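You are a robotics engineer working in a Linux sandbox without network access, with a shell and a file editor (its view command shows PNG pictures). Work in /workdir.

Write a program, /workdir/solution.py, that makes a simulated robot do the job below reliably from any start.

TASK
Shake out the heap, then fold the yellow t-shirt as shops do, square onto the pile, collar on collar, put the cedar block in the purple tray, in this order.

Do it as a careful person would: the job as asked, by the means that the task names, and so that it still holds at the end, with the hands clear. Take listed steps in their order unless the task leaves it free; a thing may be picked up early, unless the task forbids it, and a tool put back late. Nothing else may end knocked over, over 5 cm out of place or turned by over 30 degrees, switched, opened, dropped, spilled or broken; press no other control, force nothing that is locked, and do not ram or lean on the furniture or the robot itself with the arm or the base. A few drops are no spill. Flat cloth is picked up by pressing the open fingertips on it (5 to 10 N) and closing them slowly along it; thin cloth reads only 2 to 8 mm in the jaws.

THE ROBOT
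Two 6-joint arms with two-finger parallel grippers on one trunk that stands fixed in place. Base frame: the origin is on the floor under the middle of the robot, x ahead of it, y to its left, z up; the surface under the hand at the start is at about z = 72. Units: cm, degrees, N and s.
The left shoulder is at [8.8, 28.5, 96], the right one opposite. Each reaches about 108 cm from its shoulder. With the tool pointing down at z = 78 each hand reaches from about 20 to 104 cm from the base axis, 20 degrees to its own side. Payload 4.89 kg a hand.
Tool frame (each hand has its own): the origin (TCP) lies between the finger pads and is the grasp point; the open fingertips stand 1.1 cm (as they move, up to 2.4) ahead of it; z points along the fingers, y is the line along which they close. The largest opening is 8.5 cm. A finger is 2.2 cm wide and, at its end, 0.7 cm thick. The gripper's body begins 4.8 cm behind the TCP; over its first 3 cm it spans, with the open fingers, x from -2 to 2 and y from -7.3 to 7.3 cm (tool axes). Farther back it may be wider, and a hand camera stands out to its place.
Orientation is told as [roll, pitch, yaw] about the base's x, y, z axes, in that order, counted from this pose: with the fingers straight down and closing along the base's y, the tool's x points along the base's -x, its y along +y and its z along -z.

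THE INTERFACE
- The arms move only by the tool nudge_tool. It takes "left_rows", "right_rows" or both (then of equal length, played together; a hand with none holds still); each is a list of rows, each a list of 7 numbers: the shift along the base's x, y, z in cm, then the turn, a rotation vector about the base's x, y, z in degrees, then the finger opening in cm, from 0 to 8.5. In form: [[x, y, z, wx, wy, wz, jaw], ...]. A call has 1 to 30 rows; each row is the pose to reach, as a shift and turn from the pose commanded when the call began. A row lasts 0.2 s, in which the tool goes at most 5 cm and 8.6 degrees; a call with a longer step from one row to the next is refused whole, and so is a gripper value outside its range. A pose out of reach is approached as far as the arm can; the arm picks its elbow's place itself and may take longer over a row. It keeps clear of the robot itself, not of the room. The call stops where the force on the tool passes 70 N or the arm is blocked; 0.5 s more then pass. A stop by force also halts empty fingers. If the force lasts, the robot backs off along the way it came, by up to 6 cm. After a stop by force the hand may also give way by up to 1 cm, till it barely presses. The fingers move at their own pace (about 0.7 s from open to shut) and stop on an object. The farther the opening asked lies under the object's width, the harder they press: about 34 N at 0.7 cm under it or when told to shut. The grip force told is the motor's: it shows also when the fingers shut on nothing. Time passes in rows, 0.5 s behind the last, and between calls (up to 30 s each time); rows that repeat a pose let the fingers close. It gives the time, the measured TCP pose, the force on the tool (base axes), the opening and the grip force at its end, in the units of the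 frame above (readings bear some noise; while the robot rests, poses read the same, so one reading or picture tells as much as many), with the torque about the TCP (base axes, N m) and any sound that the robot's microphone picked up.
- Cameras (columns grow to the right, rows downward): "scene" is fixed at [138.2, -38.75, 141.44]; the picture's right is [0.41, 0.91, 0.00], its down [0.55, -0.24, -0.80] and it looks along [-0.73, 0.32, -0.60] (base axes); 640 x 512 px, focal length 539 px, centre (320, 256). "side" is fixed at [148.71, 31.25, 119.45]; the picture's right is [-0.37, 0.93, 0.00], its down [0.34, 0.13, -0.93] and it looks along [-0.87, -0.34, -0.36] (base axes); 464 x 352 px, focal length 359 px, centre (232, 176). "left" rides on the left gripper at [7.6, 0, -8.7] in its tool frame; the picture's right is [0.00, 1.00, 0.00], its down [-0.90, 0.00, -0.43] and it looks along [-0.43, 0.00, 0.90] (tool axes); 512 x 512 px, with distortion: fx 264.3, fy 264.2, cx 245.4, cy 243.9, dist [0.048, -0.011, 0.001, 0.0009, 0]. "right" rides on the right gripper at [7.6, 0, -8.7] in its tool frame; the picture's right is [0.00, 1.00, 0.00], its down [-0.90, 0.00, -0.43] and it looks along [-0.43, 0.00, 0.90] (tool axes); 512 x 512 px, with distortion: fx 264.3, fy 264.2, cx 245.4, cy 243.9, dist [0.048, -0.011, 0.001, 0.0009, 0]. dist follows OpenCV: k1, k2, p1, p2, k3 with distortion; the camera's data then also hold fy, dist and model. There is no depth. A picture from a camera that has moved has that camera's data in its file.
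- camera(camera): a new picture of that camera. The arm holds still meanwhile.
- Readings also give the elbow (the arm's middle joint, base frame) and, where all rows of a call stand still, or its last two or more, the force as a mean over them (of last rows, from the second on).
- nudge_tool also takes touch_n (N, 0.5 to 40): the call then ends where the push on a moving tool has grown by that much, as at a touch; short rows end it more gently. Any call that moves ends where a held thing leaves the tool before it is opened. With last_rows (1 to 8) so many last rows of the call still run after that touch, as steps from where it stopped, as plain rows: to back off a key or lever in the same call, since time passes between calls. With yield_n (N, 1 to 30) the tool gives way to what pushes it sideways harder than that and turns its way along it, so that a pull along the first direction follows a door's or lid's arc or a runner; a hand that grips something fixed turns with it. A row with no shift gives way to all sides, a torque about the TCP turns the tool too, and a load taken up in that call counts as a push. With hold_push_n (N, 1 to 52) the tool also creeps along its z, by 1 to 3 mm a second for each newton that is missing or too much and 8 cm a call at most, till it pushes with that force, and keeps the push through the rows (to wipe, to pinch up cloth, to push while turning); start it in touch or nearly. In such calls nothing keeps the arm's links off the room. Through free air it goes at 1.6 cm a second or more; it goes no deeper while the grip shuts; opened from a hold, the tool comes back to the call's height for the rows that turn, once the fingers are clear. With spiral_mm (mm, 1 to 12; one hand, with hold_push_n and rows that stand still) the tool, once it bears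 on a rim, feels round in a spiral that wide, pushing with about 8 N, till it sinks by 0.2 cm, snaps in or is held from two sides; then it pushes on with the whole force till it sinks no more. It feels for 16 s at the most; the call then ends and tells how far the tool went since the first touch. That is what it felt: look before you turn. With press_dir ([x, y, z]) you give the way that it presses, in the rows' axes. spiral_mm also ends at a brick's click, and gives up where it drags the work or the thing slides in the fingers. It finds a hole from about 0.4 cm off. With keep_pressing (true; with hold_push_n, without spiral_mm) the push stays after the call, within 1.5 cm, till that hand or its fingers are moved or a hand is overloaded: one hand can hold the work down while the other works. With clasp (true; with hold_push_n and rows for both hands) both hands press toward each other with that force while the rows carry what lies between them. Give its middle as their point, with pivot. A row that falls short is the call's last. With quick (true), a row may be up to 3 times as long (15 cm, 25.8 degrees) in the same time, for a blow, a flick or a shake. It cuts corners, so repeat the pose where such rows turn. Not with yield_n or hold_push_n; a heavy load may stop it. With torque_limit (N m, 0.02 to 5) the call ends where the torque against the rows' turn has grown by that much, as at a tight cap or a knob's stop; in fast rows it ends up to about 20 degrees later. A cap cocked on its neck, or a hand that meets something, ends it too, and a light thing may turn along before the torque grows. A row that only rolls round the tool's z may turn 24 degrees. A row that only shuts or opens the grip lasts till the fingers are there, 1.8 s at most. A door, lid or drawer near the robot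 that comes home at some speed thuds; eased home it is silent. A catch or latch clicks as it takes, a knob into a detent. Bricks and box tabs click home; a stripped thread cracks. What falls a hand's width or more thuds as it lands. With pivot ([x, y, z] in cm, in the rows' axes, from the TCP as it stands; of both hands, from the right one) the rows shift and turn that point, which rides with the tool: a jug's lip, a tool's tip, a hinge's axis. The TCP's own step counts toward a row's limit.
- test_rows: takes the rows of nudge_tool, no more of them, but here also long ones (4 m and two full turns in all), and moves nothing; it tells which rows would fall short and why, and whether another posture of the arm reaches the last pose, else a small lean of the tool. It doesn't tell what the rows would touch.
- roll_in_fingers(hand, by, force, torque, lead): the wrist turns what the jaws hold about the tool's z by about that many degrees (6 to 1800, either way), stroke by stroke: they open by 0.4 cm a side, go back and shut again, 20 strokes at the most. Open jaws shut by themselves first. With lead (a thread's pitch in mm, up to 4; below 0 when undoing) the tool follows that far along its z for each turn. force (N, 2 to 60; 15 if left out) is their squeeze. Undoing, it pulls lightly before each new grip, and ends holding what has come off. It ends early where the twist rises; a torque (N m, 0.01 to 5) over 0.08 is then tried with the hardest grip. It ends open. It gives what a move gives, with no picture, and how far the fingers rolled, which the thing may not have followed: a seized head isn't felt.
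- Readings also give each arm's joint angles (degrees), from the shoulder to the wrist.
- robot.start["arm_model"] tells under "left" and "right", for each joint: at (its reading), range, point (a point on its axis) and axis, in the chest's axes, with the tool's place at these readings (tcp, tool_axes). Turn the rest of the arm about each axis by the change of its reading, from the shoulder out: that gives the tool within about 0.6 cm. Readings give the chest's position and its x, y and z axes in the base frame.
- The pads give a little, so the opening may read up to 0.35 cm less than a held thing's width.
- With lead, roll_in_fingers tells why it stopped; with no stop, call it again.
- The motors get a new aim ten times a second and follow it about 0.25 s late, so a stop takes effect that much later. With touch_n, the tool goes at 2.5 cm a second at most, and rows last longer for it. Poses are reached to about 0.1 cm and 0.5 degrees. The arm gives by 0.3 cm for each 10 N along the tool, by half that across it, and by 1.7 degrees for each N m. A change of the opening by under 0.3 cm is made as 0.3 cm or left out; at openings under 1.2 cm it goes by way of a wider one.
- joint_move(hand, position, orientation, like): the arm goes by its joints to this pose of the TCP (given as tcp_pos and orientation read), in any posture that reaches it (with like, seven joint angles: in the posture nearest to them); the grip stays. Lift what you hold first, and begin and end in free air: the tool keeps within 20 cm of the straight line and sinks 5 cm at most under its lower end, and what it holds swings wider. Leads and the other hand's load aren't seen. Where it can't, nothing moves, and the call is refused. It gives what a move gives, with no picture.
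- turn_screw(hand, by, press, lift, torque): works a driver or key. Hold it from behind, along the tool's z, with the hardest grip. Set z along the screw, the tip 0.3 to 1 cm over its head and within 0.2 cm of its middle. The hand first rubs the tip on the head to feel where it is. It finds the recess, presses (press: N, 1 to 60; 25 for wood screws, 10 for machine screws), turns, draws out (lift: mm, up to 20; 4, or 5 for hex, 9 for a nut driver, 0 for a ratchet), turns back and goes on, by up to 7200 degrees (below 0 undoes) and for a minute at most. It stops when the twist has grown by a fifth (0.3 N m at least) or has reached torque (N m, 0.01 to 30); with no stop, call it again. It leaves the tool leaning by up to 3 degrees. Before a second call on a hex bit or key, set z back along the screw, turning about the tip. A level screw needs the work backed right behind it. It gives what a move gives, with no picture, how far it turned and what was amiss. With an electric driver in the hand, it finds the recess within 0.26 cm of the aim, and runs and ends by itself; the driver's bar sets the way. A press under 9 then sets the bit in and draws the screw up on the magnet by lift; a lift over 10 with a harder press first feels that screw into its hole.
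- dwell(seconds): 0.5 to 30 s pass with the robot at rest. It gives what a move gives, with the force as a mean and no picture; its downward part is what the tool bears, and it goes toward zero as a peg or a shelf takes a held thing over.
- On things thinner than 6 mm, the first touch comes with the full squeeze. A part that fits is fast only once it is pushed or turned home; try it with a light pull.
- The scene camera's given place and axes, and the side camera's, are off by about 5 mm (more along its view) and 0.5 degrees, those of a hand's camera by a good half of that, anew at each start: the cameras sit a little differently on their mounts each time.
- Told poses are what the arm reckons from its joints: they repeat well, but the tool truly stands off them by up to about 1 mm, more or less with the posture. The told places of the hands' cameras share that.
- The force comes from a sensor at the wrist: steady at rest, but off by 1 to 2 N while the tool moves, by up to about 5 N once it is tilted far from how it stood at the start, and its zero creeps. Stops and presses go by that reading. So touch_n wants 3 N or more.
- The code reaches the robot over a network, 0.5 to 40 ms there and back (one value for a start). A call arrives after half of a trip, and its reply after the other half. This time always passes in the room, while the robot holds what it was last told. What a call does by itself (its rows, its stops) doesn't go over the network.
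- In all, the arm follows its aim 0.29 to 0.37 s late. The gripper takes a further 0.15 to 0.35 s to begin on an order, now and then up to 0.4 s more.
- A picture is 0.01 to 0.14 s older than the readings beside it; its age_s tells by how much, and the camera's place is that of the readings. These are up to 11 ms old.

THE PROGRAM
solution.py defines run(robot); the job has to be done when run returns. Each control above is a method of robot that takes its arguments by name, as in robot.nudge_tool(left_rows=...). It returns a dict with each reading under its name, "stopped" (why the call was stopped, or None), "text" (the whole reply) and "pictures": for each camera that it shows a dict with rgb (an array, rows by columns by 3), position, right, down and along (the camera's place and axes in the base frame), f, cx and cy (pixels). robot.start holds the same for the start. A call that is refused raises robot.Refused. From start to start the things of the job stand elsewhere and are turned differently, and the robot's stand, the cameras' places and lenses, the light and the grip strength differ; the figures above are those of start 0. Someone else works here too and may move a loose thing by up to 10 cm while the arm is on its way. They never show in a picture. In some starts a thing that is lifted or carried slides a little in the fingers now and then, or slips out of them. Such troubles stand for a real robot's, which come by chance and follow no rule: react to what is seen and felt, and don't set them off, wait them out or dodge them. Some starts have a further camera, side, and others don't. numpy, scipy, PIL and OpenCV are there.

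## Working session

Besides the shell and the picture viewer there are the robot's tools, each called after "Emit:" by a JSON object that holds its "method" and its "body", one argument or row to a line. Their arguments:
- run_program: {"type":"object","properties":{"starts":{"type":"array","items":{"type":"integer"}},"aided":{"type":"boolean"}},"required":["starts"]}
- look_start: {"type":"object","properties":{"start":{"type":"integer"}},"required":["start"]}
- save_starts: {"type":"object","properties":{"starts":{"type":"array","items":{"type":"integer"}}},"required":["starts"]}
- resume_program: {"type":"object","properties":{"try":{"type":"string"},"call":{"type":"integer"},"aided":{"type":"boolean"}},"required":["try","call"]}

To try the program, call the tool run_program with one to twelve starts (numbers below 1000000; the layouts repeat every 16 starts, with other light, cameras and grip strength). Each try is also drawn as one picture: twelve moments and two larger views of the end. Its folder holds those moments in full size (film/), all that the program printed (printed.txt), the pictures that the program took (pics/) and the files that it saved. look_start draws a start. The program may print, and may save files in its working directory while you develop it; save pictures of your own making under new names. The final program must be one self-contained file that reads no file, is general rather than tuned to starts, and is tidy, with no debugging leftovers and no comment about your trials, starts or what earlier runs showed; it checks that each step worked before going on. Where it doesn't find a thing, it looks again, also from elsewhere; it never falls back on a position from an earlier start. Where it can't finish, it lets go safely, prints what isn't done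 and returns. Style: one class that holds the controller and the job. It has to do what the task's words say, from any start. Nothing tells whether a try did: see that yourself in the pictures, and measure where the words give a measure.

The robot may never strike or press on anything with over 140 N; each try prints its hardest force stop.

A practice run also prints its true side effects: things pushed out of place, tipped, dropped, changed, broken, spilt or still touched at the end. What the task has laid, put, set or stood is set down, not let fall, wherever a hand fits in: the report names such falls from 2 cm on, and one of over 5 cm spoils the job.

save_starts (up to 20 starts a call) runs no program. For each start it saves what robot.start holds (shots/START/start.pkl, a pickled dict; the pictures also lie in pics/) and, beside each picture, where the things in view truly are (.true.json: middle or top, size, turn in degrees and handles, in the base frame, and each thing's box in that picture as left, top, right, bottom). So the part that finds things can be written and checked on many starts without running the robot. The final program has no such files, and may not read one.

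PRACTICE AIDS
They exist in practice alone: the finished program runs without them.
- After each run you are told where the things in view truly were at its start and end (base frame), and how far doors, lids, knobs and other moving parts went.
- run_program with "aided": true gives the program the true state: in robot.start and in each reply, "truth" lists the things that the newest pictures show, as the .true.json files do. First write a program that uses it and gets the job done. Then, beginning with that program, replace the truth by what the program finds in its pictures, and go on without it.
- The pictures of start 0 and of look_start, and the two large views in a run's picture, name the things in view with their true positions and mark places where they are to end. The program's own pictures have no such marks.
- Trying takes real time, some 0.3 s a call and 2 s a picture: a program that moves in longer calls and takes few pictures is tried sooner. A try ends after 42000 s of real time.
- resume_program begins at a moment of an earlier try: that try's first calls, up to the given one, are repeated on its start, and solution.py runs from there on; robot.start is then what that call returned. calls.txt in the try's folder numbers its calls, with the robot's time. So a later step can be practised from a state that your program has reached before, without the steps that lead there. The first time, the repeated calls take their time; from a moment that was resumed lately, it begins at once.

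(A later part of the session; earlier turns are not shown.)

```bash
cd /workdir && sed -n 420,800p dev/main.py
```

```text
        light = np.nan_to_num(light, nan=-9.0)
        rough = ndimage.uniform_filter(np.abs(light - ndimage.uniform_filter(light, 7)), 7)
        plain = (np.abs(red) < 0.07) & (np.abs(blue) < 0.11) & (np.abs(light) < 0.7) & (rough < 0.03)
        for core in regions(depth_in(plain) > 5.0, 500.0):
            middle, axis, length, width = rectangle(depth_in(~core) < 5.5)
            self.table = (np.abs(local(np.append(middle, heading(axis)), GRID)) < (length / 2, width / 2)).all(2)
            return True
        return False

    def chart(self, pictures):
        """Notes where the things are and what room is free. Tells whether the shirt and the pile are known."""
        masks = self.coloured(pictures, 1.5)
        shirts, piles, trays = regions(masks["yellow"], 120.0), regions(masks["red"], 150.0), self.trays(masks)
        if piles and (self.pile is None or piles[0].sum() * CELL ** 2 > 350.0):
            self.pile = np.append(GRID[piles[0]].mean(0), 0.0 if self.pile is None else self.pile[2])
            self.room = self.table & (depth_in(~hull(piles[0] | trays[0] if trays else piles[0])) > 4.5)
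        if self.pile is None or not shirts:
            return False
        self.shirt = shirts[0]
        self.tray = next((GRID[tray].mean(0) for tray in trays), None)
        self.block = next((GRID[block].mean(0) for block in self.blocks(masks)), None)
        return True

    @staticmethod
    def trays(masks):
        return regions(ndimage.binary_opening(masks["purple"], np.ones((7, 7))), 25.0)

    def blocks(self, masks):
        return [mask for mask in regions(masks["red"], 6.0, 50.0)
                if rectangle(mask)[2] < 9.0 and rectangle(mask)[3] > 1.8
                and np.abs(local(self.pile, GRID[mask].mean(0))).max() > 14.0]

    def free_spot(self, size, wanted):
        """The middle of a free rectangle of the table, as near as can be to a wanted spot."""
        window = np.round(np.array(size) / CELL).astype(int)
        taken = ~self.room | (self.block is not None and np.linalg.norm(GRID - self.block, axis=2) < 3.5)
        blocked = ndimage.uniform_filter(taken.astype(np.float32), window) * size[0] * size[1]
        cost = np.linalg.norm((GRID - wanted) * (1.5, 1.0), axis=2) + 0.7 * blocked
        return GRID[np.unravel_index(np.argmin(cost), cost.shape)]

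    def measure_pile(self):
        """Takes the pile's middle and the heading of its collar from close above."""
        hand = "left" if self.pile[1] > 0 else "right"
        for distance in (42.0, 52.0):
            masks = self.coloured(self.look_closely(hand, self.pile[:2], distance), 3.5)
            for top in regions(masks["red"], 150.0)[:1]:
                middle, _, length, width = rectangle(top)
                self.pile[:2] = middle
                if masks["seen"][depth_in(~top) < 1.0].all():
                    self.size = np.array([length, width]) + 0.7
                    axis = self.side_axis(top)
                    along = (GRID[top] - middle) @ axis
                    notched = np.sum(along > along.max() - 1.5) < np.sum(along < along.min() + 1.5)
                    self.pile[2] = heading(axis if notched else -axis)
                    self.note('pile', self.pile, self.size)  # dev
                    return
        raise Setback("the pile is not to be seen")

    @staticmethod
    def side_axis(mask):
        """The direction of the line midway between an oblong region's long sides."""
        middle, axis, length, _ = rectangle(mask)
        points = local(np.append(middle, heading(axis)), GRID[mask])
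        inner = points[np.abs(points[:, 0]) < length / 2 - 3.5]
        return direction(heading(axis) + np.degrees(np.arctan(np.polyfit(inner[:, 0], inner[:, 1], 1)[0])))

    def see_shirt(self, spot, height=0.4):
        """Takes the shirt's region from above a spot, going after it if it isn't all in view."""
        for attempt in range(4):
            pictures = self.look(spot, 52.0 + 4 * attempt)
            masks = self.coloured(pictures, height)
            found = regions(masks["yellow"], 120.0)
            self.block = next((GRID[block].mean(0) for block in self.blocks(masks)), self.block)
            if found:
                self.shirt = found[0]
                if masks["seen"][depth_in(~self.shirt) < 1.0].all():
                    break
            else:
                self.survey()
            spot = GRID[self.shirt].mean(0)
        self.snap(pictures, height)  # dev
        return pictures

    def fit(self, model, frame):
        """The frame in which an outline fits the shirt best, with little regard to the sleeves."""
        model = resampled(model, 0.8)
        outside = depth_in(~self.shirt) - depth_in(self.shirt)
        weight = np.where((model[:, 0] > 24.0) & (np.abs(model[:, 1]) > 12.0), 0.1, 1.0)
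        return optimize.least_squares(lambda f: weight * sample(outside, placed(f, model)), frame, loss="cauchy",
                                      f_scale=0.5, x_scale=(1, 1, 3), max_nfev=30).x

    def hem(self):
        """The frame of the shirt, if a straight hem with square corners shows."""
        ring = outline(self.shirt)
        before, after = unit(ring - np.roll(ring, 8, 0)), unit(np.roll(ring, -8, 0) - ring)
        bend = np.degrees(np.arctan2(before[:, 0] * after[:, 1] - before[:, 1] * after[:, 0], (before * after).sum(1)))
        corners = np.flatnonzero((bend > 35) & (bend == ndimage.maximum_filter1d(bend, 17, mode="wrap")))
        outside = depth_in(~self.shirt) - depth_in(self.shirt)
        found = []
        for i, j in itertools.permutations(corners, 2):
            edge = ring[j] - ring[i]
            if abs(np.linalg.norm(edge) - HEM) < 4.0 and (j - i) % len(ring) * 0.4 < HEM + 7.0:
                frame = np.append((ring[i] + ring[j]) / 2, heading(across(edge)))
                half = np.linalg.norm(edge) / 2
                model = [(0, w) for w in np.linspace(-half, half, 15)]
                model += [(s, side * half) for s in np.arange(2, 17, 2) for side in (1, -1)]
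                found.append((np.abs(sample(outside, placed(frame, model))).mean(), frame, ring[[i, j]]))
        self.note('hems', [(round(e, 2), f) for e, f, c in found])  # dev
        error, frame, ends = min(found, key=lambda item: item[0], default=(np.inf, None, None))
        return (frame, ends) if error < 1.6 else (None, None)

    def shows_front(self, pictures, frame, height):
        """Whether the front's deep neckline shows in the middle under the collar."""
        window = np.dstack(np.meshgrid(np.arange(LENGTH - 11, LENGTH, 0.1), np.arange(-8, 8, 0.1), indexing="ij"))
        angles = np.radians(np.linspace(-60, 60, 25))
        arcs = np.array([(11 - top - deep * np.cos(angles), 8 + shift + half * np.sin(angles))
                         for top in np.arange(-0.4, 2.7, 0.2) for deep in (4.6, 5.1, 5.6)
                         for half in (4.5, 5.0, 5.5, 6.0) for shift in np.arange(-1.6, 1.7, 0.4)])
        scores = []
        for picture in pictures:
            light = sample(np.log(self.redrawn(picture, height)[0][..., :2].sum(2)), placed(frame, window))
            groove = ndimage.gaussian_filter(light, 7.0) - ndimage.gaussian_filter(light, 1.5)
            depths = ndimage.map_coordinates(groove, 10 * arcs.swapaxes(0, 1), order=1)
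            scores.append(np.percentile(depths, 35, axis=1).max())
        self.note('front', np.array(scores) * 1000)  # dev
        return np.mean(scores) > 0.023

    # ---- handling cloth

    def pinching(self, hand, spot, out, thick=0.2, jaw=4.0, normal=None, reserve=0.6):
        """The pose with one fingertip on the cloth at a spot and the other outside its edge, and the way out.

        Where the reach is short, the hand leans along the edge, or its jaws swing a little, rather toward a normal.
        """
        choices = []
        for swing in (0, 22, -22, 45, -45):
            way = direction(heading(out) + swing)
            aside = across(way) * (1.0 if across(way) @ (BASE[hand][:2] - spot) > 0 else -1.0)
            p = pose(spot + way * jaw / 2, thick / 2, nearest(heading(way) - 90, -60 * SIDE[hand], 180.0),
                     way * np.degrees(0.6 * thick / jaw), jaw)
            p = self.reaching(hand, p, aside, reserve)
            lean = p[LEAN] @ aside
            cost = lean + 0.5 * abs(swing) - (0.0 if normal is None else 16.0 * way @ normal)
            choices.append((cost, shifted(p, up=1.1 * np.sin(np.radians(lean))), way))
        return min(choices, key=lambda choice: choice[0])[1:]

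    def pinch(self, grips, press=7.0):
        """Presses the open fingertips down and sweeps the outer one in. Tells whether all hands hold cloth."""
        self.travel({hand: shifted(p, up=2.0) for hand, (p, _) in grips.items()}, APPROACH)
        free = {hand: self.force(hand)[2] for hand in grips}
        goals = {hand: shifted(p, up=-0.15) for hand, (p, _) in grips.items()}
        for _ in range(6):
            self.move({hand: [p, p] for hand, p in goals.items()}, step=1.2)
            lack = {hand: press - (self.force(hand)[2] - free[hand]) for hand in grips}
            self.show('down')  # dev
            goals = {hand: shifted(p, up=-0.35 if lack[hand] > press - 1 else -lack[hand] / 33.0)
                     for hand, p in goals.items()}
            if all(-12.0 < lack[hand] < press - 2.0 for hand in grips):
                break
        paths = {}
        for hand, p in goals.items():
            out = grips[hand][1]
            openings = np.r_[np.linspace(p[JAW], 0.0, int(p[JAW] / 0.8) + 1), 0.0, 0.0, 0.0]
            closed = np.minimum(p[JAW] - np.r_[p[JAW], openings[:-1]], p[JAW] - 0.5)
            paths[hand] = [shifted(p, across(out) * 0.15 * (1 - k % 2) - out * closed[k] / 2, jaw=opening)
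                           for k, opening in enumerate(openings)]
        self.play(paths)
        self.show('pinched')  # dev
        return self.holding(grips)

    def holding(self, hands):
        return all(self.width(hand) > 0.1 for hand in hands)

    def release(self, hands=HANDS, jaw=3.0):
        """Opens the fingers where they are, draws them out of the cloth and straightens the hands."""
        ways = {}
        for hand in hands:
            p, back = shifted(self.aim[hand], jaw=max(jaw, self.aim[hand][JAW])), backward(self.aim[hand])
            clear = shifted(p, back[:2] * 3.0, 8.0)
            clear[LEAN] /= 2
            way = [shifted(p, up=0.2 * k) for k in range(1, 5)] + [shifted(p, back[:2] * 2.0, 0.8 + back[2] * 2.0), clear]
            ways[hand] = [self.reaching(hand, p) for p in way]
        self.move(ways)

    def corner_grip(self, hand, tip, thick=0.3, normal=None):
        """The pinch of the shirt's corner at a tip of its outline."""
        near = GRID[self.shirt]
        inward = unit(near[np.linalg.norm(near - tip, axis=1) < 6.0].mean(0) - tip)
        return self.pinching(hand, tip + inward * 3.0, -inward, thick, normal=normal)

    def far_ends(self):
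        """The two points of the shirt's outline that lie farthest apart."""
        ring = outline(self.shirt)
        apart = np.linalg.norm(ring[:, None] - ring[None], axis=2)
        return ring[list(np.unravel_index(np.argmax(apart), apart.shape))]

    def trailing_ends(self, drawn):
        """The two corners that hung lowest when the shirt was laid by drawing it in some direction."""
        ring = outline(self.shirt)
        ends = np.array([ring[np.argmax(ring @ (side * across(drawn) - drawn))] for side in (0.8, -0.8)])
        if np.linalg.norm(ends[0] - ends[1]) < 18.0:
            sides = ring[[np.argmax(ring @ across(drawn)), np.argmin(ring @ across(drawn))]]
            ends[1] = sides[np.argmax(np.linalg.norm(sides - ends[0], axis=1))]
        return ends

    def sleeve_ends(self, frame):
        """The upper corners of the two cuffs."""
        ring = outline(self.shirt)
        return np.array([ring[np.argmax(local(frame, ring) @ (0.6, side))] for side in (1, -1)])

    def see_heap(self, hand, height):
        """Takes the shirt's region from close above with one hand."""
        pictures = self.look_closely(hand, GRID[self.shirt].mean(0), 44.0)
        self.shirt = next(iter(regions(self.coloured(pictures, height)["yellow"], 120.0)), self.shirt)
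        self.snap(pictures, height)  # dev

    def fetch(self, middle):
        """Draws the heap by one end to where both hands reach it."""
        hand = "left" if GRID[self.shirt].mean(0)[1] > middle[1] else "right"
        self.see_heap(hand, 0.8)
        spot = GRID[self.shirt].mean(0)
        tip = min(self.far_ends(), key=lambda end: SIDE[hand] * end[1])
        grip, out = self.corner_grip(hand, tip, 0.6)
        yaw = grip[YAW] + nearest(heading(middle - tip) - heading(tip - spot), 0.0)
        yaw = np.clip(yaw, -60 * SIDE[hand] - 80, -60 * SIDE[hand] + 80)
        end = middle - (0.0, 16.0 * SIDE[hand])
        if self.pinch({hand: (grip, out)}):
            way = [shifted(grip, up=5.0, jaw=0.0), pose(end, 4.0, yaw), pose(end, 1.0, yaw)]
            self.move({hand: [self.reaching(hand, p) for p in way]}, step=4.0)
        self.release([hand], 4.0)

    def lift_off(self, middle):
        """Lifts the shirt off the pile by its top layer, and lays it down where both hands reach it."""
        hand = "left" if self.pile[1] > 0 else "right"
        self.see_heap(hand, PILE)
        spot = GRID[np.unravel_index(np.argmax(depth_in(self.shirt)), self.shirt.shape)]
        grip, out = self.pinching(hand, spot, across(AHEAD) * SIDE[hand], 0.0, 5.0)
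        self.travel({hand: shifted(grip, up=14.0)})
        if self.pinch({hand: (shifted(grip, up=self.lower(hand, grip)), out)}, 5.0):
            first, last = (middle + (0.0, side * SIDE[hand]) for side in (10.0, -14.0))
            way = [pose(spot, 48.0, grip[YAW]), *(pose(*stop, grip[YAW]) for stop in ((first, 48.0), (first, 26.0), (last, 1.0)))]
            self.move({hand: [self.reaching(hand, p) for p in way]}, step=3.0)
        self.release([hand], 4.0)

    def turned(self, hand, grip, normal, spot, height, turn=0.0, over=0.0, lean=35.0, tilt=(0.0, 0.0)):
        """The pose in which a grip follows its edge, turned level by an angle and turned over by a share."""
        slant = nearest(heading(grip[1]) - heading(normal), 0.0)
        edge = direction(heading(normal) + turn)
        outward = direction(slant) * (np.cos(np.pi * over), 1.0) @ np.array([edge, across(edge)])
        return self.reaching(hand, pose(spot, height, grip[0][YAW] + turn - 2 * slant * over,
                                        lean * min(1.0, 2 * over) * outward + tilt))

    def easiest(self, grips, ways):
        """Of the two ways round that each hand can pinch, those that leave most room: the margin, grips and ways."""
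        ways = {hand: [self.reaching(hand, shifted(p, up=APPROACH)), p, shifted(p, -out * p[JAW] / 2, jaw=0.0),
                       *ways[hand]] for hand, (p, out) in grips.items()}
        turns = {}
        for hand in HANDS:
            twists = np.array([self.twist(hand, p) for p in ways[hand]])
            turns[hand] = sorted((0, 180, -180), key=lambda turn: np.abs(twists + turn).max())[:2]
        choices = []
        for pair in itertools.product(*turns.values()):
            whole = {hand: [p + np.eye(7)[YAW] * turn for p in ways[hand]] for hand, turn in zip(HANDS, pair)}
            choices.append((self.margin(whole), {hand: (whole[hand][1], grips[hand][1]) for hand in HANDS},
                            {hand: whole[hand][3:] for hand in HANDS}))
            if choices[-1][0] > 3.0:
                break
        return max(choices, key=lambda choice: choice[0])

    def held_way(self, grips, normal, stops, half):
        """The hands' poses while they hold an edge: each stop is its middle, height, turn and share turned over.

        The higher they are, the more the arms stay bent, which keeps each elbow above the other hand.
        """
        start, ways = heading(grips["left"][0][XY] - grips["right"][0][XY]), {hand: [] for hand in HANDS}
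        for hand, (middle, height, turn, over) in itertools.product(HANDS, stops):
            spot = middle + SIDE[hand] * half * direction(start + turn)
            p = self.turned(hand, grips[hand], normal, spot, height, turn, over)
            ways[hand].append(self.reaching(hand, p, reserve=0.6 + height / 12))
        return ways

    def lay_out(self, ends, normal, options, length):
        """Lifts the shirt by two corners, pulls it taut, shakes it and lays it down by drawing it along.

        The normal points out of the edge between the corners, if they have one. Each option is (its merit, the
        middle of the place, the direction to draw in, whether to turn the shirt over). Gives the place
        and the direction, or None for that if the shirt didn't stay in both hands.
        """
        plans = []
        for pair, bias in itertools.product((ends, ends[::-1]), [None] if normal is None else [normal, -normal]):
            grips = {hand: self.corner_grip(hand, end, normal=bias) for hand, end in zip(HANDS, pair)}
            edge = grips["left"][0][XY] - grips["right"][0][XY]
            for (merit, middle, drawn, flip), side in itertools.product(options, (1, -1)):
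                line = side * across(drawn)
                turn = nearest(heading(line) - heading(edge), 0.0)
                if line[1] < -0.5 or edge[1] < -15.0 or abs(turn) > 125:
                    continue
                if normal is not None and flip != (direction(heading(normal) + turn) @ drawn < 0):
                    continue
                first, last = middle - drawn * (length / 2 + 1.0), middle + drawn * (length / 2 - 2.0)
                here = ends.mean(0)
                stops = [(here, 8.0, 0.0, 0.2), (here, 24.0, 0.0, 0.4), ((here + middle) / 2, 47.0, turn / 3, 0.5),
                         ((middle + first) / 2, 47.0, turn, 0.5), (first, length + 2.0, turn, 0.5)]
                stops += [(first + f * (last - first), (1 - f) * (length - 4.0) + 1.2, turn, 0.5 + f * f / 2)
                          for f in np.linspace(0.1, 1.0, 5)]
                stops = [(*stop[:3], stop[3] * flip) for stop in stops]
                ways = self.held_way(grips, drawn if normal is None else normal, stops[1::2], HEM / 2)
                margin, chosen, _ = self.easiest(grips, ways)
                plans.append((3.0 * min(margin, 2.2) + merit - abs(turn) / 100, chosen, stops, middle, drawn))
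        self.note('plans', np.array([p[0] for p in plans]))  # dev
        _, grips, stops, middle, drawn = max(plans, key=lambda plan: plan[0])
        normal, widest = (drawn, 21.0) if normal is None else (normal, HEM / 2 + 1.0)
        if not self.pinch(grips):
            self.release()
            return GRID[self.shirt].mean(0), None
        half = np.linalg.norm(self.aim["left"][XY] - self.aim["right"][XY]) / 2
        self.move(self.held_way(grips, normal, stops[:4], np.clip(half - 0.5, 10.0, widest)))
        self.show('lifted')  # dev
        if self.holding(HANDS):
            half = self.stretch(widest + 2.0) - 0.3
            self.shake(drawn)
        self.peek()  # dev
        kept = self.holding(HANDS)
        self.move(self.held_way(grips, normal, stops[4:], np.clip(half, 10.0, widest)), step=4.0)
        self.show('laid')  # dev
        self.release()
        return middle, drawn if kept else None

    def stretch(self, most):
        """Moves the hands apart until the cloth is taut or half their distance is at its most. Gives that half."""
        line = self.aim["left"][XY] - self.aim["right"][XY]
        room = np.clip(most - np.linalg.norm(line) / 2, 0.5, 8.0)
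        ways = {hand: [self.reaching(hand, shifted(self.aim[hand], SIDE[hand] * unit(line) * room * f), reserve=4.0)
                       for f in (0.25, 0.5, 0.75, 1.0)] for hand in HANDS}
        self.play(self.rows(ways, step=0.5), touch_n=3.5)
        self.show('taut')  # dev
        return np.linalg.norm(self.aim["left"][XY] - self.aim["right"][XY]) / 2

    def shake(self, way):
        """Flaps the hanging shirt to and fro, then lets it come to rest."""
        line = unit(self.aim["left"][XY] - self.aim["right"][XY])
        beats = [(4, -5), (4, -5), (-4, 0), (-4, 0), (4, -6), (-3, 0), (3, -6), (-3, 0), (0, -6), (0, 0)] + [(0, 0)] * 4
        self.play({hand: [self.reaching(hand, shifted(self.aim[hand], way * out * 0.8 - SIDE[hand] * line * 0.5, up))
                          for out, up in beats] for hand in HANDS}, quick=True)

    def turn_over(self, takes, normal, height, spread=0.0):
        """Folds an edge over in an arc, along which the hands spread. Each take is (spot, thickness, goal).

        Tells whether both hands got hold of the cloth; if not, it stays where it was.
        """
        plans = []
        for pair, reserve in itertools.product((takes, takes[::-1]), (0.6, 5.5)):
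            grips, ways = {}, {}
            for hand, (spot, thick, goal), other in zip(HANDS, pair, pair[::-1]):
                grips[hand], ways[hand] = self.pinching(hand, spot, normal, thick, reserve=reserve), []
                arc, apart = 0.3 * np.linalg.norm(goal - spot), spread * unit(spot - other[0])
                for f in np.linspace(0.125, 1.0, 8):
                    gone, bow = (1 - np.cos(np.pi * f)) / 2, np.sin(np.pi * f)
                    p = self.turned(hand, grips[hand], normal, spot + (goal - spot) * gone + apart * bow,
                                    0.3 + f * (height - 0.3) + arc * bow, over=f)
                    ways[hand].append(self.reaching(hand, p, reserve=reserve))
            margin, grips, ways = self.easiest(grips, ways)
            leaning = sum(np.linalg.norm(grips[hand][0][LEAN]) for hand in HANDS)
            plans.append((min(margin, 3.0) - leaning / 10, grips, ways))
        self.note('plans', np.array([p[0] for p in plans]))  # dev
        _, grips, ways = max(plans, key=lambda plan: plan[0])
        held = self.pinch(grips)
        if held:
            self.move(ways, step=3.0)
            self.show('folded')  # dev
            self.peek()  # dev
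        self.release(jaw=2.5)
        return held

    # ---- the job

    def on_pile(self):
        """Whether some of the shirt was last seen over the pile."""
        return np.any(np.all(np.abs(local(self.pile, GRID[self.shirt])) < self.size / 2 - 1.0, axis=1))

    def lies_flat(self, frame):
```

```bash
cd /workdir && sed -n 800,1152p dev/main.py
```

```text
    def lies_flat(self, frame):
        """The shirt's fitted frame, and how far its outline is from that of a flat shirt (cm)."""
        frame = self.fit(FLAT, frame)
        ring = local(frame, outline(self.shirt))
        body = ring[(ring[:, 0] < 20.0) | (np.abs(ring[:, 1]) < 11.0)]
        astray = max(abs(cv2.pointPolygonTest(FLAT.astype(np.float32), tuple(p), True)) for p in body.tolist())
        tucked = sample(depth_in(~self.shirt), placed(frame, resampled(FLAT, 0.5))).max()
        length = ring[:, 0].max() - np.median(ring[ring[:, 0] < ring[:, 0].min() + 6.0, 0])
        self.note('flat', frame, astray, tucked, length)  # dev
        return frame, max(astray, 0.85 * tucked, LENGTH - length)

    def shake_out(self):
        """Gets the shirt flat and face down, its hem the way that the pile's collar points. Gives its frame.

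        A heap is first hung up by two ends. Once the hem shows, the shirt is hung up by that and laid crosswise,
        which may turn it over, and then lengthwise with the same face up, which leaves the shoulders smooth.
        """
        wanted = AHEAD * np.sign(direction(self.pile[2])[0])
        spot, drawn, rumpled = GRID[self.shirt].mean(0), None, 0
        for attempt in range(ROUNDS):
            place = self.free_spot((46, 52), (65, 0))
            self.note('place', place, 'wanted', wanted)  # dev
            if self.on_pile() or np.linalg.norm(spot - place) > 22.0:
                (self.lift_off if self.on_pile() else self.fetch)(place)
                spot, drawn = place, None
            pictures = self.see_shirt(spot)
            spot = GRID[self.shirt].mean(0)
            if self.on_pile() or np.linalg.norm(spot - place) > 22.0:
                continue
            frame, ends = self.hem()
            flat = False
            if frame is not None:
                frame, error = self.lies_flat(frame)
                flat = error < 2.0 + 0.07 * attempt
            rumpled = 0 if flat else rumpled + 1
            if frame is None or rumpled > 2:
                if frame is not None:
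                    ends = self.sleeve_ends(frame)
                else:
                    ends = self.far_ends() if drawn is None else self.trailing_ends(drawn)
                spot, drawn = self.lay_out(ends, None, [(1.0, place, wanted, False), (0.0, place, -wanted, False)], 36.0)
                rumpled = 0
                continue
            front = flat and self.shows_front(pictures, frame, 0.4)
            if flat and not front and direction(frame[2]) @ wanted < -0.97:
                return frame
            options = [(6.5, self.free_spot((46, 45), (65, 0)), wanted, False)] if flat and not front else []
            for way in (across(AHEAD), -across(AHEAD)):
                crosswise = self.free_spot((35, 47), (60, 0) - 6.0 * way)
                options += [(-3.0 * (flip != front) - 0.1 * crosswise @ way, crosswise, way, flip)
                            for flip in (False, True)]
            spot, drawn = self.lay_out(ends, -direction(frame[2]), options, LENGTH)
        raise Setback("the shirt would not lie flat")

    def edge_at(self, frame, along, side):
        """How far out the shirt's edge lies on one side, at some distance from the hem."""
        points = local(frame, GRID[self.shirt])
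        return np.max(side * points[np.abs(points[:, 0] - along) < 0.8, 1], initial=0.0)

    def fold_sides(self, frame):
        """Folds both sides in with their sleeves, to the pile's width. Gives the strip's frame."""
        half, model = self.size[1] / 2 - 0.6, resampled(FLAT, 0.4)
        for side in (1.0, -1.0):
            model[:, 1] = side * np.minimum(side * model[:, 1], half)
            for _ in range(3):
                ring = local(frame, outline(self.shirt)) * (1.0, side)
                cuff = ring[np.argmax(ring @ (0.6, 1.0))]
                out, takes = side * across(direction(frame[2])), []
                for along, slack, thick in ((ring[ring[:, 1] > half, 0].min() + 2.4, -0.6, 0.2),
                                            (cuff[0] - 0.8, 0.5, 0.3)):
                    far = self.edge_at(frame, along, side) - 2.5
                    spot, goal = placed(frame, [(along, side * far), (along, side * (2 * half - far + slack))])
                    takes.append((spot, thick, goal))
                    self.note('take', along, far)  # dev
                held = self.turn_over(takes, out, 1.2)
                self.see_shirt(placed(frame, (LENGTH / 2, 0.0)), 0.7)
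                if held:
                    break
            frame = self.fit(model, frame)
            edges = np.array([self.edge_at(frame, along, side) for along in np.arange(2.5, LENGTH - 4.0, 1.5)])
            self.note('side', frame, edges)  # dev
            if np.abs(edges - half).max() > 1.6:
                raise Setback("a side did not fold straight")
        return frame

    def end_at(self, frame, beside, end):
        """How far along the shirt's edge lies at one end, at some distance from its middle line."""
        points = local(frame, GRID[self.shirt])
        along = points[np.abs(points[:, 1] - beside) < 0.6, 0]
        if not len(along):
            raise Setback("the shirt has moved")
        return end * np.max(end * along)

    def fold_hem(self, frame):
        """Folds the hem up to the shoulders."""
        for _ in range(3):
            top = local(frame, GRID[self.shirt])[:, 0].max()
            takes = []
            for side in (1, -1):
                beside = side * (self.edge_at(frame, 3.0, side) - 1.6)
                spot = (self.end_at(frame, beside, -1) + 2.3, beside)
                goal = (top - 3.8, side * (self.edge_at(frame, top - 6.0, side) - 1.6))
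                takes.append((placed(frame, spot), 0.4, placed(frame, goal)))
            held = self.turn_over(takes, -direction(frame[2]), 2.0, 0.6)
            self.see_shirt(placed(frame, (0.7 * LENGTH, 0.0)), 1.5)
            if held:
                return
        raise Setback("the hem did not stay in the fingers")

    def package(self, toward):
        """The folded shirt's frame, headed near some direction, its length and width, and how far it bulges."""
        middle, axis, _, _ = rectangle(self.shirt)
        frame = np.append(middle, nearest(heading(axis), heading(toward), 90.0))
        points = local(frame, GRID[self.shirt])
        inner = points[np.abs(points[:, 0]) < 0.33 * np.ptp(points[:, 0])]
        frame[2] += np.degrees(np.arctan(np.polyfit(inner[:, 0], inner[:, 1], 1)[0]))
        points = local(frame, GRID[self.shirt])
        low, high = points.min(0), points.max(0)
        frame[:2] = placed(frame, (low + high) / 2)
        return frame, high - low, 1 - len(points) * CELL ** 2 / np.prod(high - low)

    def fold_grip(self, hand, frame, spot):
        """The pinch of the folded shirt's fold, leaning along it as the hand will have to over the pile."""
        p, out = self.pinching(hand, placed(frame, spot), direction(frame[2]), 0.8, 5.0)
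        stops = ((self.size[0] / 2, PILE + self.size[0] - 4.0), (-spot[0], PILE))
        leans = [self.reaching(hand, pose(placed(self.pile, (along, spot[1])), up))[LEAN] for along, up in stops]
        tilt = np.clip(np.mean(leans, 0) @ across(out), -25.0, 25.0)
        p[LEAN] += tilt * across(out)
        return shifted(p, up=1.1 * np.sin(np.radians(abs(tilt)))), out

    def way_to_pile(self, frame, spots, grips, length, lean):
        """The hands' poses that hang the folded shirt up, set its collar on the pile's and draw the fold down.

        Where the reach of the hand from the far side ends, both set the collar down short, or both let go early.
        """
        far, normal = "right" if self.pile[1] > 0 else "left", direction(frame[2])
        hang, turn = length / 2 + spots[far][0], nearest(self.pile[2] - frame[2], 0.0)
        begin, end = length / 2 - 1.0, -spots[far][0] - 1.0
        if self.spare(far, self.reaching(far, pose(placed(self.pile, (end, spots[far][1])), PILE + 1.6))) < -1.0:
            begin -= 0.8
        short, touch = np.zeros(2), placed(self.pile, (begin, spots[far][1]))
        while self.spare(far, self.reaching(far, pose(touch + short, PILE + hang + 2.0))) < 0.3:
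            short += 0.2 * (-AHEAD if short[0] > -0.6 else unit(BASE[far][:2] - touch))
        self.note('short', short, 'spots', spots['left'], spots['right'], grips[far][0])  # dev
        ways = {}
        for hand, spot in spots.items():
            spot = spot + (0.0, 0.3 * np.sign(spot[1]))
            tilt = across(normal) * (grips[hand][0][LEAN] @ across(normal))
            first, last = placed(self.pile, [(begin, spot[1]), (end, spot[1])]) + [short, short / 2]
            stops = [(placed(frame, spot - (back, 0.0)), height, 0.0, over)
                     for back, height, over in ((2.5, 7.0, 0.2), (10.0, 18.0, 0.4), (13.0, PILE + hang + 3.0, 0.5))]
            stops += [((stops[-1][0] + first) / 2, PILE + hang + 3.0, turn / 2, 0.5)]
            stops += [(first, PILE + hang + 2.0, turn, 0.5)]
            stops += [(first + f * (last - first), PILE + 1.6 + (1 - f) * (hang - 3.0), turn, 0.5 + f / 2)
                      for f in np.linspace(0.0, 1.0, 21)]
            ways[hand] = [self.turned(hand, grips[hand], normal, *stop, lean, tilt) for stop in stops]
        reached = max(k for k, p in enumerate(ways[far]) if self.spare(far, p) > 0.3)
        self.note('open', reached, np.array([p[LEAN] for p in ways[far][5:reached + 1:4]]))  # dev
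        return {hand: way[:reached + 1] for hand, way in ways.items()}

    def carry_to_pile(self):
        """Takes the folded shirt by its fold and lays it on the pile, front up. Tells whether it did."""
        frame, size, hollow = self.package(direction(self.pile[2]))
        self.note('package', frame, size, hollow)  # dev
        if np.abs(size - self.size).max() > 2.3 or hollow > 0.16:
            raise Setback("the folded shirt is not the pile's size")
        sides = {hand: SIDE[hand] * np.sign(direction(frame[2])[0]) for hand in HANDS}
        beside = {hand: side * (self.edge_at(frame, size[0] / 2 - 4.0, side) - 1.8) for hand, side in sides.items()}
        spots = {hand: np.array([min(self.end_at(frame, at, 1) for at in beside.values()) - 2.9, beside[hand]])
                 for hand in HANDS}
        grips = {hand: self.fold_grip(hand, frame, spot) for hand, spot in spots.items()}
        plans = [self.easiest(grips, self.way_to_pile(frame, spots, grips, size[0], lean)) for lean in (35, 20, 5)]
        self.note('margin', np.array([plan[0] for plan in plans]))  # dev
        _, grips, ways = max(plans, key=lambda plan: min(plan[0], 2.0))
        if self.pinch(grips, 9.0):
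            self.move({hand: way[:3] for hand, way in ways.items()}, step=3.0)
            self.show('hung')  # dev
            self.peek()  # dev
            if self.holding(HANDS):
                self.move({hand: way[3:5] for hand, way in ways.items()}, step=3.0)
                self.show('over')  # dev
                self.peek()  # dev
                self.move({hand: way[5:] for hand, way in ways.items()}, step=2.2)
                self.show('laid')  # dev
                self.peek()  # dev
                self.release(jaw=2.5)
                return True
            self.move({hand: way[1::-1] + [shifted(grips[hand][0], up=1.0, jaw=0.0)] for hand, way in ways.items()})
        self.release(jaw=2.5)
        self.see_shirt(frame[:2], 1.5)
        return False

    def check_pile(self):
        """Makes sure that the shirt lies on the pile with its size and edges, and shows its collar."""
        hand = "left" if self.pile[1] > 0 else "right"
        pictures = self.look_closely(hand, self.pile[:2], 46.0)
        found = regions(self.coloured(pictures, PILE + 1.2)["yellow"], 120.0)
        if not found:
            raise Setback("the shirt is not on the pile")
        self.shirt = found[0]
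        self.snap(pictures, PILE + 1.2, self.pile[:2])  # dev
        self.peek()  # dev
        frame, size, hollow = self.package(direction(self.pile[2]))
        ring = local(self.pile, outline(self.shirt))
        edges = np.array([ring.max(0), -ring.min(0)]) - self.size / 2
        self.note('on pile', local(self.pile, frame[:2]), nearest(frame[2] - self.pile[2], 0.0), size, hollow, edges)  # dev
        if max(np.abs(edges).max(), np.abs(size - self.size).max()) > 2.4 or abs(nearest(frame[2] - self.pile[2], 0.0)) > 7.0:
            raise Setback("the shirt does not lie square on the pile")
        if hollow > 0.16 or not self.shows_front(pictures, np.append(placed(frame, (size[0] / 2 - LENGTH, 0.0)), frame[2]),
                                                 PILE + 1.6):
            raise Setback("the shirt on the pile is not neat")

    def fold_shirt(self):
        """Takes the shirt from wherever it lies to the top of the pile."""
        self.piled = False
        self.survey()
        if self.size is None:
            self.measure_pile()
        frame = self.fold_sides(self.shake_out())
        self.note('SIDES', frame)  # dev
        self.fold_hem(frame)
        self.note('HEM')  # dev
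        self.measure_pile()
        if not any(self.carry_to_pile() for _ in range(3)):
            raise Setback("the folded shirt did not stay in the fingers")
        self.piled = True
        self.check_pile()

    def find(self, finder, spot, height, distance):
        """The middle and long axis of a small thing, from close above; None if it isn't near the spot."""
        hand = min(HANDS, key=lambda hand: np.linalg.norm(spot - BASE[hand][:2]))
        pictures = self.look_closely(hand, spot, distance)
        masks = self.coloured(pictures, height)
        self.snap(pictures, height, spot)  # dev
        for mask in finder(masks):
            middle, axis, length, width = rectangle(mask)
            self.note('found', middle, heading(axis), length, width)  # dev
            if np.linalg.norm(middle - spot) < 16.0 and masks["seen"][depth_in(~mask) < 0.8].all():
                return middle, axis
        return None

    def block_pose(self, hand, spot, axis, height, jaw):
        """The pose with the jaws along an axis."""
        return self.reaching(hand, pose(spot, height, nearest(heading(axis) - 90, 0.0, 180.0), jaw=jaw))

    def lower(self, hand, goal):
        """Goes down until the hand or what it holds touches. Gives how far above the goal that was."""
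        self.play(self.rows({hand: goal}, step=0.5), touch_n=4.0)
        return self.aim[hand][2] - goal[2]

    def finger_room(self, spot, axis, jaw, tray):
        """How far from the tray and the pile the open fingertips come down (cm)."""
        tips = spot + np.outer((1.0, -1.0), axis) * (jaw / 2 + 0.4)
        things = ((np.append(tray[0], heading(tray[1])), np.array(TRAY)), (self.pile, self.size))
        return min((np.abs(local(frame, tips)) - size / 2).max(1).min() for frame, size in things)

    def grip_block(self, hand, spot, axis, jaw):
        """Shuts the jaws on the block as low down as they get. Gives how far above its foot that was."""
        self.travel({hand: self.block_pose(hand, spot, axis, 5.5, jaw), OTHER[hand]: self.rest(OTHER[hand])}, APPROACH)
        above = self.lower(hand, self.block_pose(hand, spot, axis, 0.4, jaw))
        self.move({hand: [shifted(self.aim[hand], up=0.3 if above > 0.5 else -0.2, jaw=0.0)] * 6})
        self.show('gripped')  # dev
        return above

    def carry_block(self, hand, stops):
        """Carries the block through stops (middle, the jaws' axis, height) and lowers it. Gives where it touches."""
        jaw = max(self.width(hand) - 1.0, 0.0)
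        self.move({hand: [self.block_pose(hand, *stop, jaw) for stop in stops]}, step=3.5)
        self.show('carried')  # dev
        return self.lower(hand, self.block_pose(hand, *stops[-1][:2], -0.2, jaw))

    def move_block(self, block, tray, other_way):
        """Takes the block, by its ends if the fingers have room, and sets it down in the tray or on the way to it.

        Tells whether the fingers got hold of it.
        """
        spot, grips = block[0], [(block[1], 8.0), (across(block[1]), 6.4)]
        rooms = [min(self.finger_room(spot, *grip, tray), most) for grip, most in zip(grips, (2.0, 1.5))]
        axis, jaw = grips[np.argmax(rooms) ^ other_way]
        near = "left" if tray[0][1] > 0 else "right"
        hand = near if spot[1] * SIDE[near] > -15.0 else OTHER[near]
        above = self.grip_block(hand, spot, axis, jaw)
        held = self.width(hand) > 1.5
        self.note('block', rooms, jaw, above, held)  # dev
        if held:
            height = 1.6 + above + 3.0 * (sample(self.room.astype(float), [spot])[0] < 0.5)
            self.block = self.free_spot((24, 24), (62, 0))
            stops = [(spot, axis, height), (self.block, across(AHEAD), height)]
            if hand == near and above < 1.0:
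                entry = tray[0] - 20.0 * tray[1] * np.sign(tray[1][1] * tray[0][1])
                way_in = [(entry, tray[1], height), ((3 * entry + tray[0]) / 4, tray[1], 4.8), (*tray, 4.8)]
                self.block = tray[0]
                if self.carry_block(hand, stops[:1] + way_in) > 2.4:
                    self.block = entry
                    self.carry_block(hand, way_in[::-1])
            else:
                self.carry_block(hand, stops)
            self.show('set')  # dev
        self.move({hand: [shifted(self.aim[hand], up=0.5, jaw=self.width(hand) + 1.7)] * 4})
        self.move({hand: self.reaching(hand, shifted(self.aim[hand], up=9.0))})
        return held

    def stow_block(self):
        """Puts the block in the tray, by way of the table's middle if one arm doesn't reach both."""
        misses = 0
        for _ in range(8):
            tray = self.tray is not None and self.find(self.trays, self.tray, 1.8, 40.0)
            block = self.block is not None and self.find(self.blocks, self.block, 1.1, 34.0)
            if not tray or not block:
                self.survey()
                continue
            self.tray, self.block = tray[0], block[0]
            if np.all(np.abs(local(np.append(tray[0], heading(tray[1])), block[0])) < (5.5, 2.0)):
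                return
            misses = 0 if self.move_block(block, tray, misses % 2) else misses + 1
        raise Setback("the block would not go in the tray")

    def let_go(self):
        """Sets down whatever the hands hold and takes them clear."""
        held = [hand for hand in HANDS if self.width(hand) > self.aim[hand][JAW] + 0.1]
        for hand in HANDS:
            if hand in held:
                self.lower(hand, self.reaching(hand, shifted(self.aim[hand], up=TABLE + 0.5 - self.aim[hand][2])))
        if held:
            self.release(held, 6.5)
        self.travel({hand: self.rest(hand) for hand in HANDS})

    def attempt(self, step, times):
        """Does a step, anew after a setback, so many times at most. Tells whether it worked."""
        for setbacks in range(times):
            try:
                if setbacks:
                    self.let_go()
                step()
                return True
            except (Setback, self.robot.Refused) as setback:
                print("Setback:", setback)
                self.note('SETBACK', setback)  # dev
        return False

    def run(self):
        """Does the steps in their order. The block is put away only once the shirt is on the pile."""
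        folded = self.attempt(self.fold_shirt, 4)
        stowed = (folded or self.piled) and self.attempt(self.stow_block, 6)
        clear = self.attempt(self.let_go, 3)
        for done, name in ((folded, "folding the shirt neatly onto the pile"), (stowed, "putting the block in the tray"),
                           (clear, "taking the hands clear")):
            if not done:
                print("Not done:", name)


def run(robot):
    ShirtFolder(robot).run()
```

```bash
cd /workdir && cat dev/dev.py; cat dev/r5.py; cat dev/build.sh; cat dev/t18.py; cat dev/fin.py; cat dev/ed.py; ls shots | head -100
```

```text
import time
T0 = time.time()
np.set_printoptions(precision=1, suppress=True, linewidth=200)
def _note(self, *a):
    with open('log.txt', 'a') as f:
        print(f'[{time.time()-T0:5.0f} {self.state["clock"]:5.1f}]', *[np.round(x, 1).tolist() if isinstance(x, np.ndarray) else round(float(x), 2) if isinstance(x, (float, np.floating)) else x for x in a], file=f)
def _show(self, tag):
    self.note(' ', tag, *[x for h in HANDS for x in ('|', str(self.measured(h, self.aim[h])[:6]).replace('  ',' ').replace('  ',' '), 'F', self.force(h), 'T', (np.array(self.state[h+'_wrist_torque'])*100).round()[:2], 'w', self.width(h), 'j', round(self.state[h+'_joint angles'][6]), round(self.twist(h,self.aim[h])))])
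def _odd(self):
    odd = [l for l in self.state['text'].split('\n') if not l.startswith(('clock', 'left_', 'right_', 'chest', 'left joints', 'right joints')) and 'as was asked' not in l and not l.startswith('stops so far')]
    if odd: self.note('    !', ' / '.join(odd)[:240])
def _snap(self, pictures, height, mid=None):
    self.n = getattr(self, 'n', 0) + 1
    rgb, w = self.redrawn(pictures[0], height)
    for p in pictures[1:]:
        r2, w2 = self.redrawn(p, height); rgb = np.where((w2 > w)[..., None], r2, rgb); w = np.maximum(w, w2)
    im = np.clip(rgb - 4, 0, 255).astype(np.uint8); im[w == 0] //= 2
    edge = ndimage.binary_dilation(self.shirt, iterations=2) & ~ndimage.binary_dilation(self.shirt); im[edge] = (0, 0, 255)
    c = cells(GRID[self.shirt].mean(0) if mid is None else mid).astype(int); im = np.pad(im, ((120, 120), (120, 120), (0, 0)))
    im = np.ascontiguousarray(im[c[0]:c[0] + 240, c[1]:c[1] + 240][::-1, ::-1, ::-1])
    cv2.putText(im, f'{self.n} t{self.state["clock"]:.0f}', (2, 12), 0, .4, (255, 0, 0), 1)
    cv2.imwrite(f'snap_{self.n:02d}.png', im); self.note('snap', self.n, GRID[self.shirt].mean(0), int(self.shirt.sum() * CELL ** 2))
def _peek(self):
    self.robot.camera(camera='side' if 'side' in self.robot.start['pictures'] and self.robot.start['pictures']['side']['position'][0] > 100 else 'scene')
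ShirtFolder.note, ShirtFolder.show, ShirtFolder.odd, ShirtFolder.snap, ShirtFolder.peek = _note, _show, _odd, _snap, _peek
ShirtFolder.doubt = lambda self, why: self.note('DOUBT', why)
def run(robot):
    import traceback, os
    b = ShirtFolder(robot); n = int(os.getcwd().split('start')[-1])
    def once(name, after=True, skip=0):
        real, left = getattr(b, name), [skip]
        def wrapped(*a, **k):
            left[0] -= 1
            if left[0] != -1: return real(*a, **k)
            if after: real(*a, **k)
            raise Setback('injected at ' + name)
        setattr(b, name, wrapped)
    fault = {1: ('check_pile',), 2: ('fold_hem',), 3: ('shake', True, 1)}.get(n // 1600)
    if fault: once(*fault); b.note('FAULT', fault)
    try: b.run()
    except Exception: b.note(traceback.format_exc())
    b.note('END')
cd /workdir; cat dev/main.py dev/dev.py dev/$1.py > solution.py; python -m py_compile solution.py && rm -rf __pycache__; python -m pyflakes solution.py 2>/dev/null
from mock import *
from util import *
ims=[]
for k in map(int,sys.argv[2:]):
    d=f'/workdir/runs/{sys.argv[1]}_start{k}'
    fs=[f for f in sorted(glob.glob(d+'/pics/*.png')) if '000_' not in f]
    pics=[loadpic(f) for f in fs[:4]]
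    r=Mock(k%16); b=ShirtFolder(r)
    ok=b.find_table(pics); t=GRID[b.table]; print(k,ok,t.min(0),t.max(0), b.chart(pics), b.pile)
    for p in pics:
        rgb,w=b.redrawn(p,0); tones=rgb[b.table&(w>0)]; m=np.median(tones,0); print('  ',m,np.log(m[::2]/m[1]).round(2).tolist(), len(tones))
    m=b.coloured(pics,1.5); red,blue,light=b.tints(pics,1.5)
    v=np.zeros((*GRID.shape[:2],3),np.uint8); v[b.table]=90; v[m['yellow']]=(255,255,0); v[m['red']]=(255,0,0); v[m['purple']]=(160,0,255)
    t=np.clip(np.dstack([red*200+128,np.nan_to_num(light)*100+128,blue*200+128]),0,255).astype(np.uint8)
    ims+=[cv2.resize(p['rgb'],(400,400)) for p in pics[:2]]+[cv2.resize(x[::-1,::-1].copy(),(624,400)) for x in (v,t)]
save('o.png',np.vstack([np.hstack(ims[i:i+4]) for i in range(0,len(ims),4)]))
import sys,re; sys.path.insert(0,'/workdir/dev')
from util import *
# fin.py run tag [starts]: the pictures taken at log lines (by clock) -> rows
def pics_at(d,t,w=.45):
    calls=[l.split() for l in open(d+'/calls.txt')]; cams=[c for c in calls if c[3]=='camera']
    fs=[f for f in sorted(glob.glob(d+'/pics/*.png')) if '/000_' not in f]
    return [f for c,f in zip(cams[len(cams)-len(fs):],fs) if abs(float(c[1])-t)<=w]
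def times(d,tag): return [float(re.match(r'\[ *\d+ +([\d.]+)\]',l).group(1)) for l in open(d+'/log.txt') if re.match(r'\[ *\d+ +[\d.]+\] +'+tag,l)]
def crop(f,size):
    p=loadpic(f); im=p['rgb']; c=im.astype(float)+4
    m=((c[...,2]/c[...,1]<.5)&(c[...,1]/c[...,0]>.62)&(c[...,0]>80)).astype(np.uint8); m=cv2.morphologyEx(m,cv2.MORPH_OPEN,np.ones((5,5)))
    n,l,st,ce=cv2.connectedComponentsWithStats(m)
    if n<2: u,h=np.array(im.shape[1::-1])/2,200
    else: k=1+np.argmax(st[1:,4]); u=st[k,:2]+st[k,2:4]/2; h=max(max(st[k,2:4])*.72,40)
    s=size/2/h; M=np.array([[s,0,size/2-s*u[0]],[0,s,size/2-s*u[1]]]); o=cv2.warpAffine(im,M,(size,size),flags=cv2.INTER_CUBIC)
    cv2.putText(o,f.split('start')[-1].replace('/pics','').replace('.png',''),(4,14),0,.45,(0,255,0),1); return o
if __name__=='__main__':
    run,size,cols=sys.argv[1],int(sys.argv[2]),int(sys.argv[3]); tags=sys.argv[4].split(','); ims=[]
    for d in ([f'runs/{run}_start{s}' for s in sys.argv[5:]] or sorted(glob.glob(f'runs/{run}_start*'),key=lambda d:int(d.split('start')[1]))):
        for tag in tags:
            name,i,j=(tag.split(':')+['-1','0'])[:3] if tag.count(':')==0 else tag.split(':')
            try: ims.append(crop(pics_at(d,times(d,name)[int(i)])[int(j)],size))
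            except Exception as e: ims.append(np.zeros((size,size,3),np.uint8))
    save('dev/o.png',montage(ims,cols))
import re
class Ed:
    def __init__(s,f='main.py'): s.f=f; s.s=open(f).read()
    def rep(s,a,b,n=1):
        assert s.s.count(a)>=1,a
        assert n!=1 or s.s.count(a)==1,(a,s.s.count(a))
        s.s=s.s.replace(a,b)
    def func(s,name,new):
        m=re.search(r'^    (@staticmethod\n    )?def %s\(.*?(?=^    (@staticmethod|def |# ----)|^\ndef |\Z)'%name,s.s,re.S|re.M)
        assert m,name
        s.s=s.s[:m.start()]+(new.strip('\n')+'\n\n' if new else '')+s.s[m.end():]
    def save(s): open(s.f,'w').write(s.s)
0
1
10
11
12
13
14
15
2
3
4
5
6
7
8
9
```

Emit:
{"method": "save_starts", "body": {
  "starts": [56,60,200,201,202,203,204,205,206,207,208,209,210,211,212,213,214,215,216,217]
}}

```text
shots/56: start.pkl, pics/000_scene.true.json, pics/000_right.true.json, pics/000_left.true.json, pics/000_side.true.json
shots/60: start.pkl, pics/000_scene.true.json, pics/000_right.true.json, pics/000_left.true.json, pics/000_side.true.json
shots/200: start.pkl, pics/000_scene.true.json, pics/000_right.true.json, pics/000_left.true.json, pics/000_side.true.json
shots/201: start.pkl, pics/000_scene.true.json, pics/000_right.true.json, pics/000_left.true.json, pics/000_side.true.json
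shots/202: start.pkl, pics/000_scene.true.json, pics/000_right.true.json, pics/000_left.true.json, pics/000_side.true.json
shots/203: start.pkl, pics/000_scene.true.json, pics/000_right.true.json, pics/000_left.true.json, pics/000_side.true.json
shots/204: start.pkl, pics/000_scene.true.json, pics/000_right.true.json, pics/000_left.true.json, pics/000_side.true.json
shots/205: start.pkl, pics/000_scene.true.json, pics/000_right.true.json, pics/000_left.true.json, pics/000_side.true.json
shots/206: start.pkl, pics/000_scene.true.json, pics/000_right.true.json, pics/000_left.true.json, pics/000_side.true.json
shots/207: start.pkl, pics/000_scene.true.json, pics/000_right.true.json, pics/000_left.true.json, pics/000_side.true.json
shots/208: start.pkl, pics/000_scene.true.json, pics/000_right.true.json, pics/000_left.true.json, pics/000_side.true.json
shots/209: start.pkl, pics/000_scene.true.json, pics/000_right.true.json, pics/000_left.true.json, pics/000_side.true.json
shots/210: start.pkl, pics/000_scene.true.json, pics/000_right.true.json, pics/000_left.true.json, pics/000_side.true.json
shots/211: start.pkl, pics/000_scene.true.json, pics/000_right.true.json, pics/000_left.true.json, pics/000_side.true.json
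shots/212: start.pkl, pics/000_scene.true.json, pics/000_right.true.json, pics/000_left.true.json, pics/000_side.true.json
shots/213: start.pkl, pics/000_scene.true.json, pics/000_right.true.json, pics/000_left.true.json, pics/000_side.true.json
shots/214: start.pkl, pics/000_scene.true.json, pics/000_right.true.json, pics/000_left.true.json, pics/000_side.true.json
shots/215: start.pkl, pics/000_scene.true.json, pics/000_right.true.json, pics/000_left.true.json, pics/000_side.true.json
shots/216: start.pkl, pics/000_scene.true.json, pics/000_right.true.json, pics/000_left.true.json, pics/000_side.true.json
shots/217: start.pkl, pics/000_scene.true.json, pics/000_right.true.json, pics/000_left.true.json, pics/000_side.true.json
```

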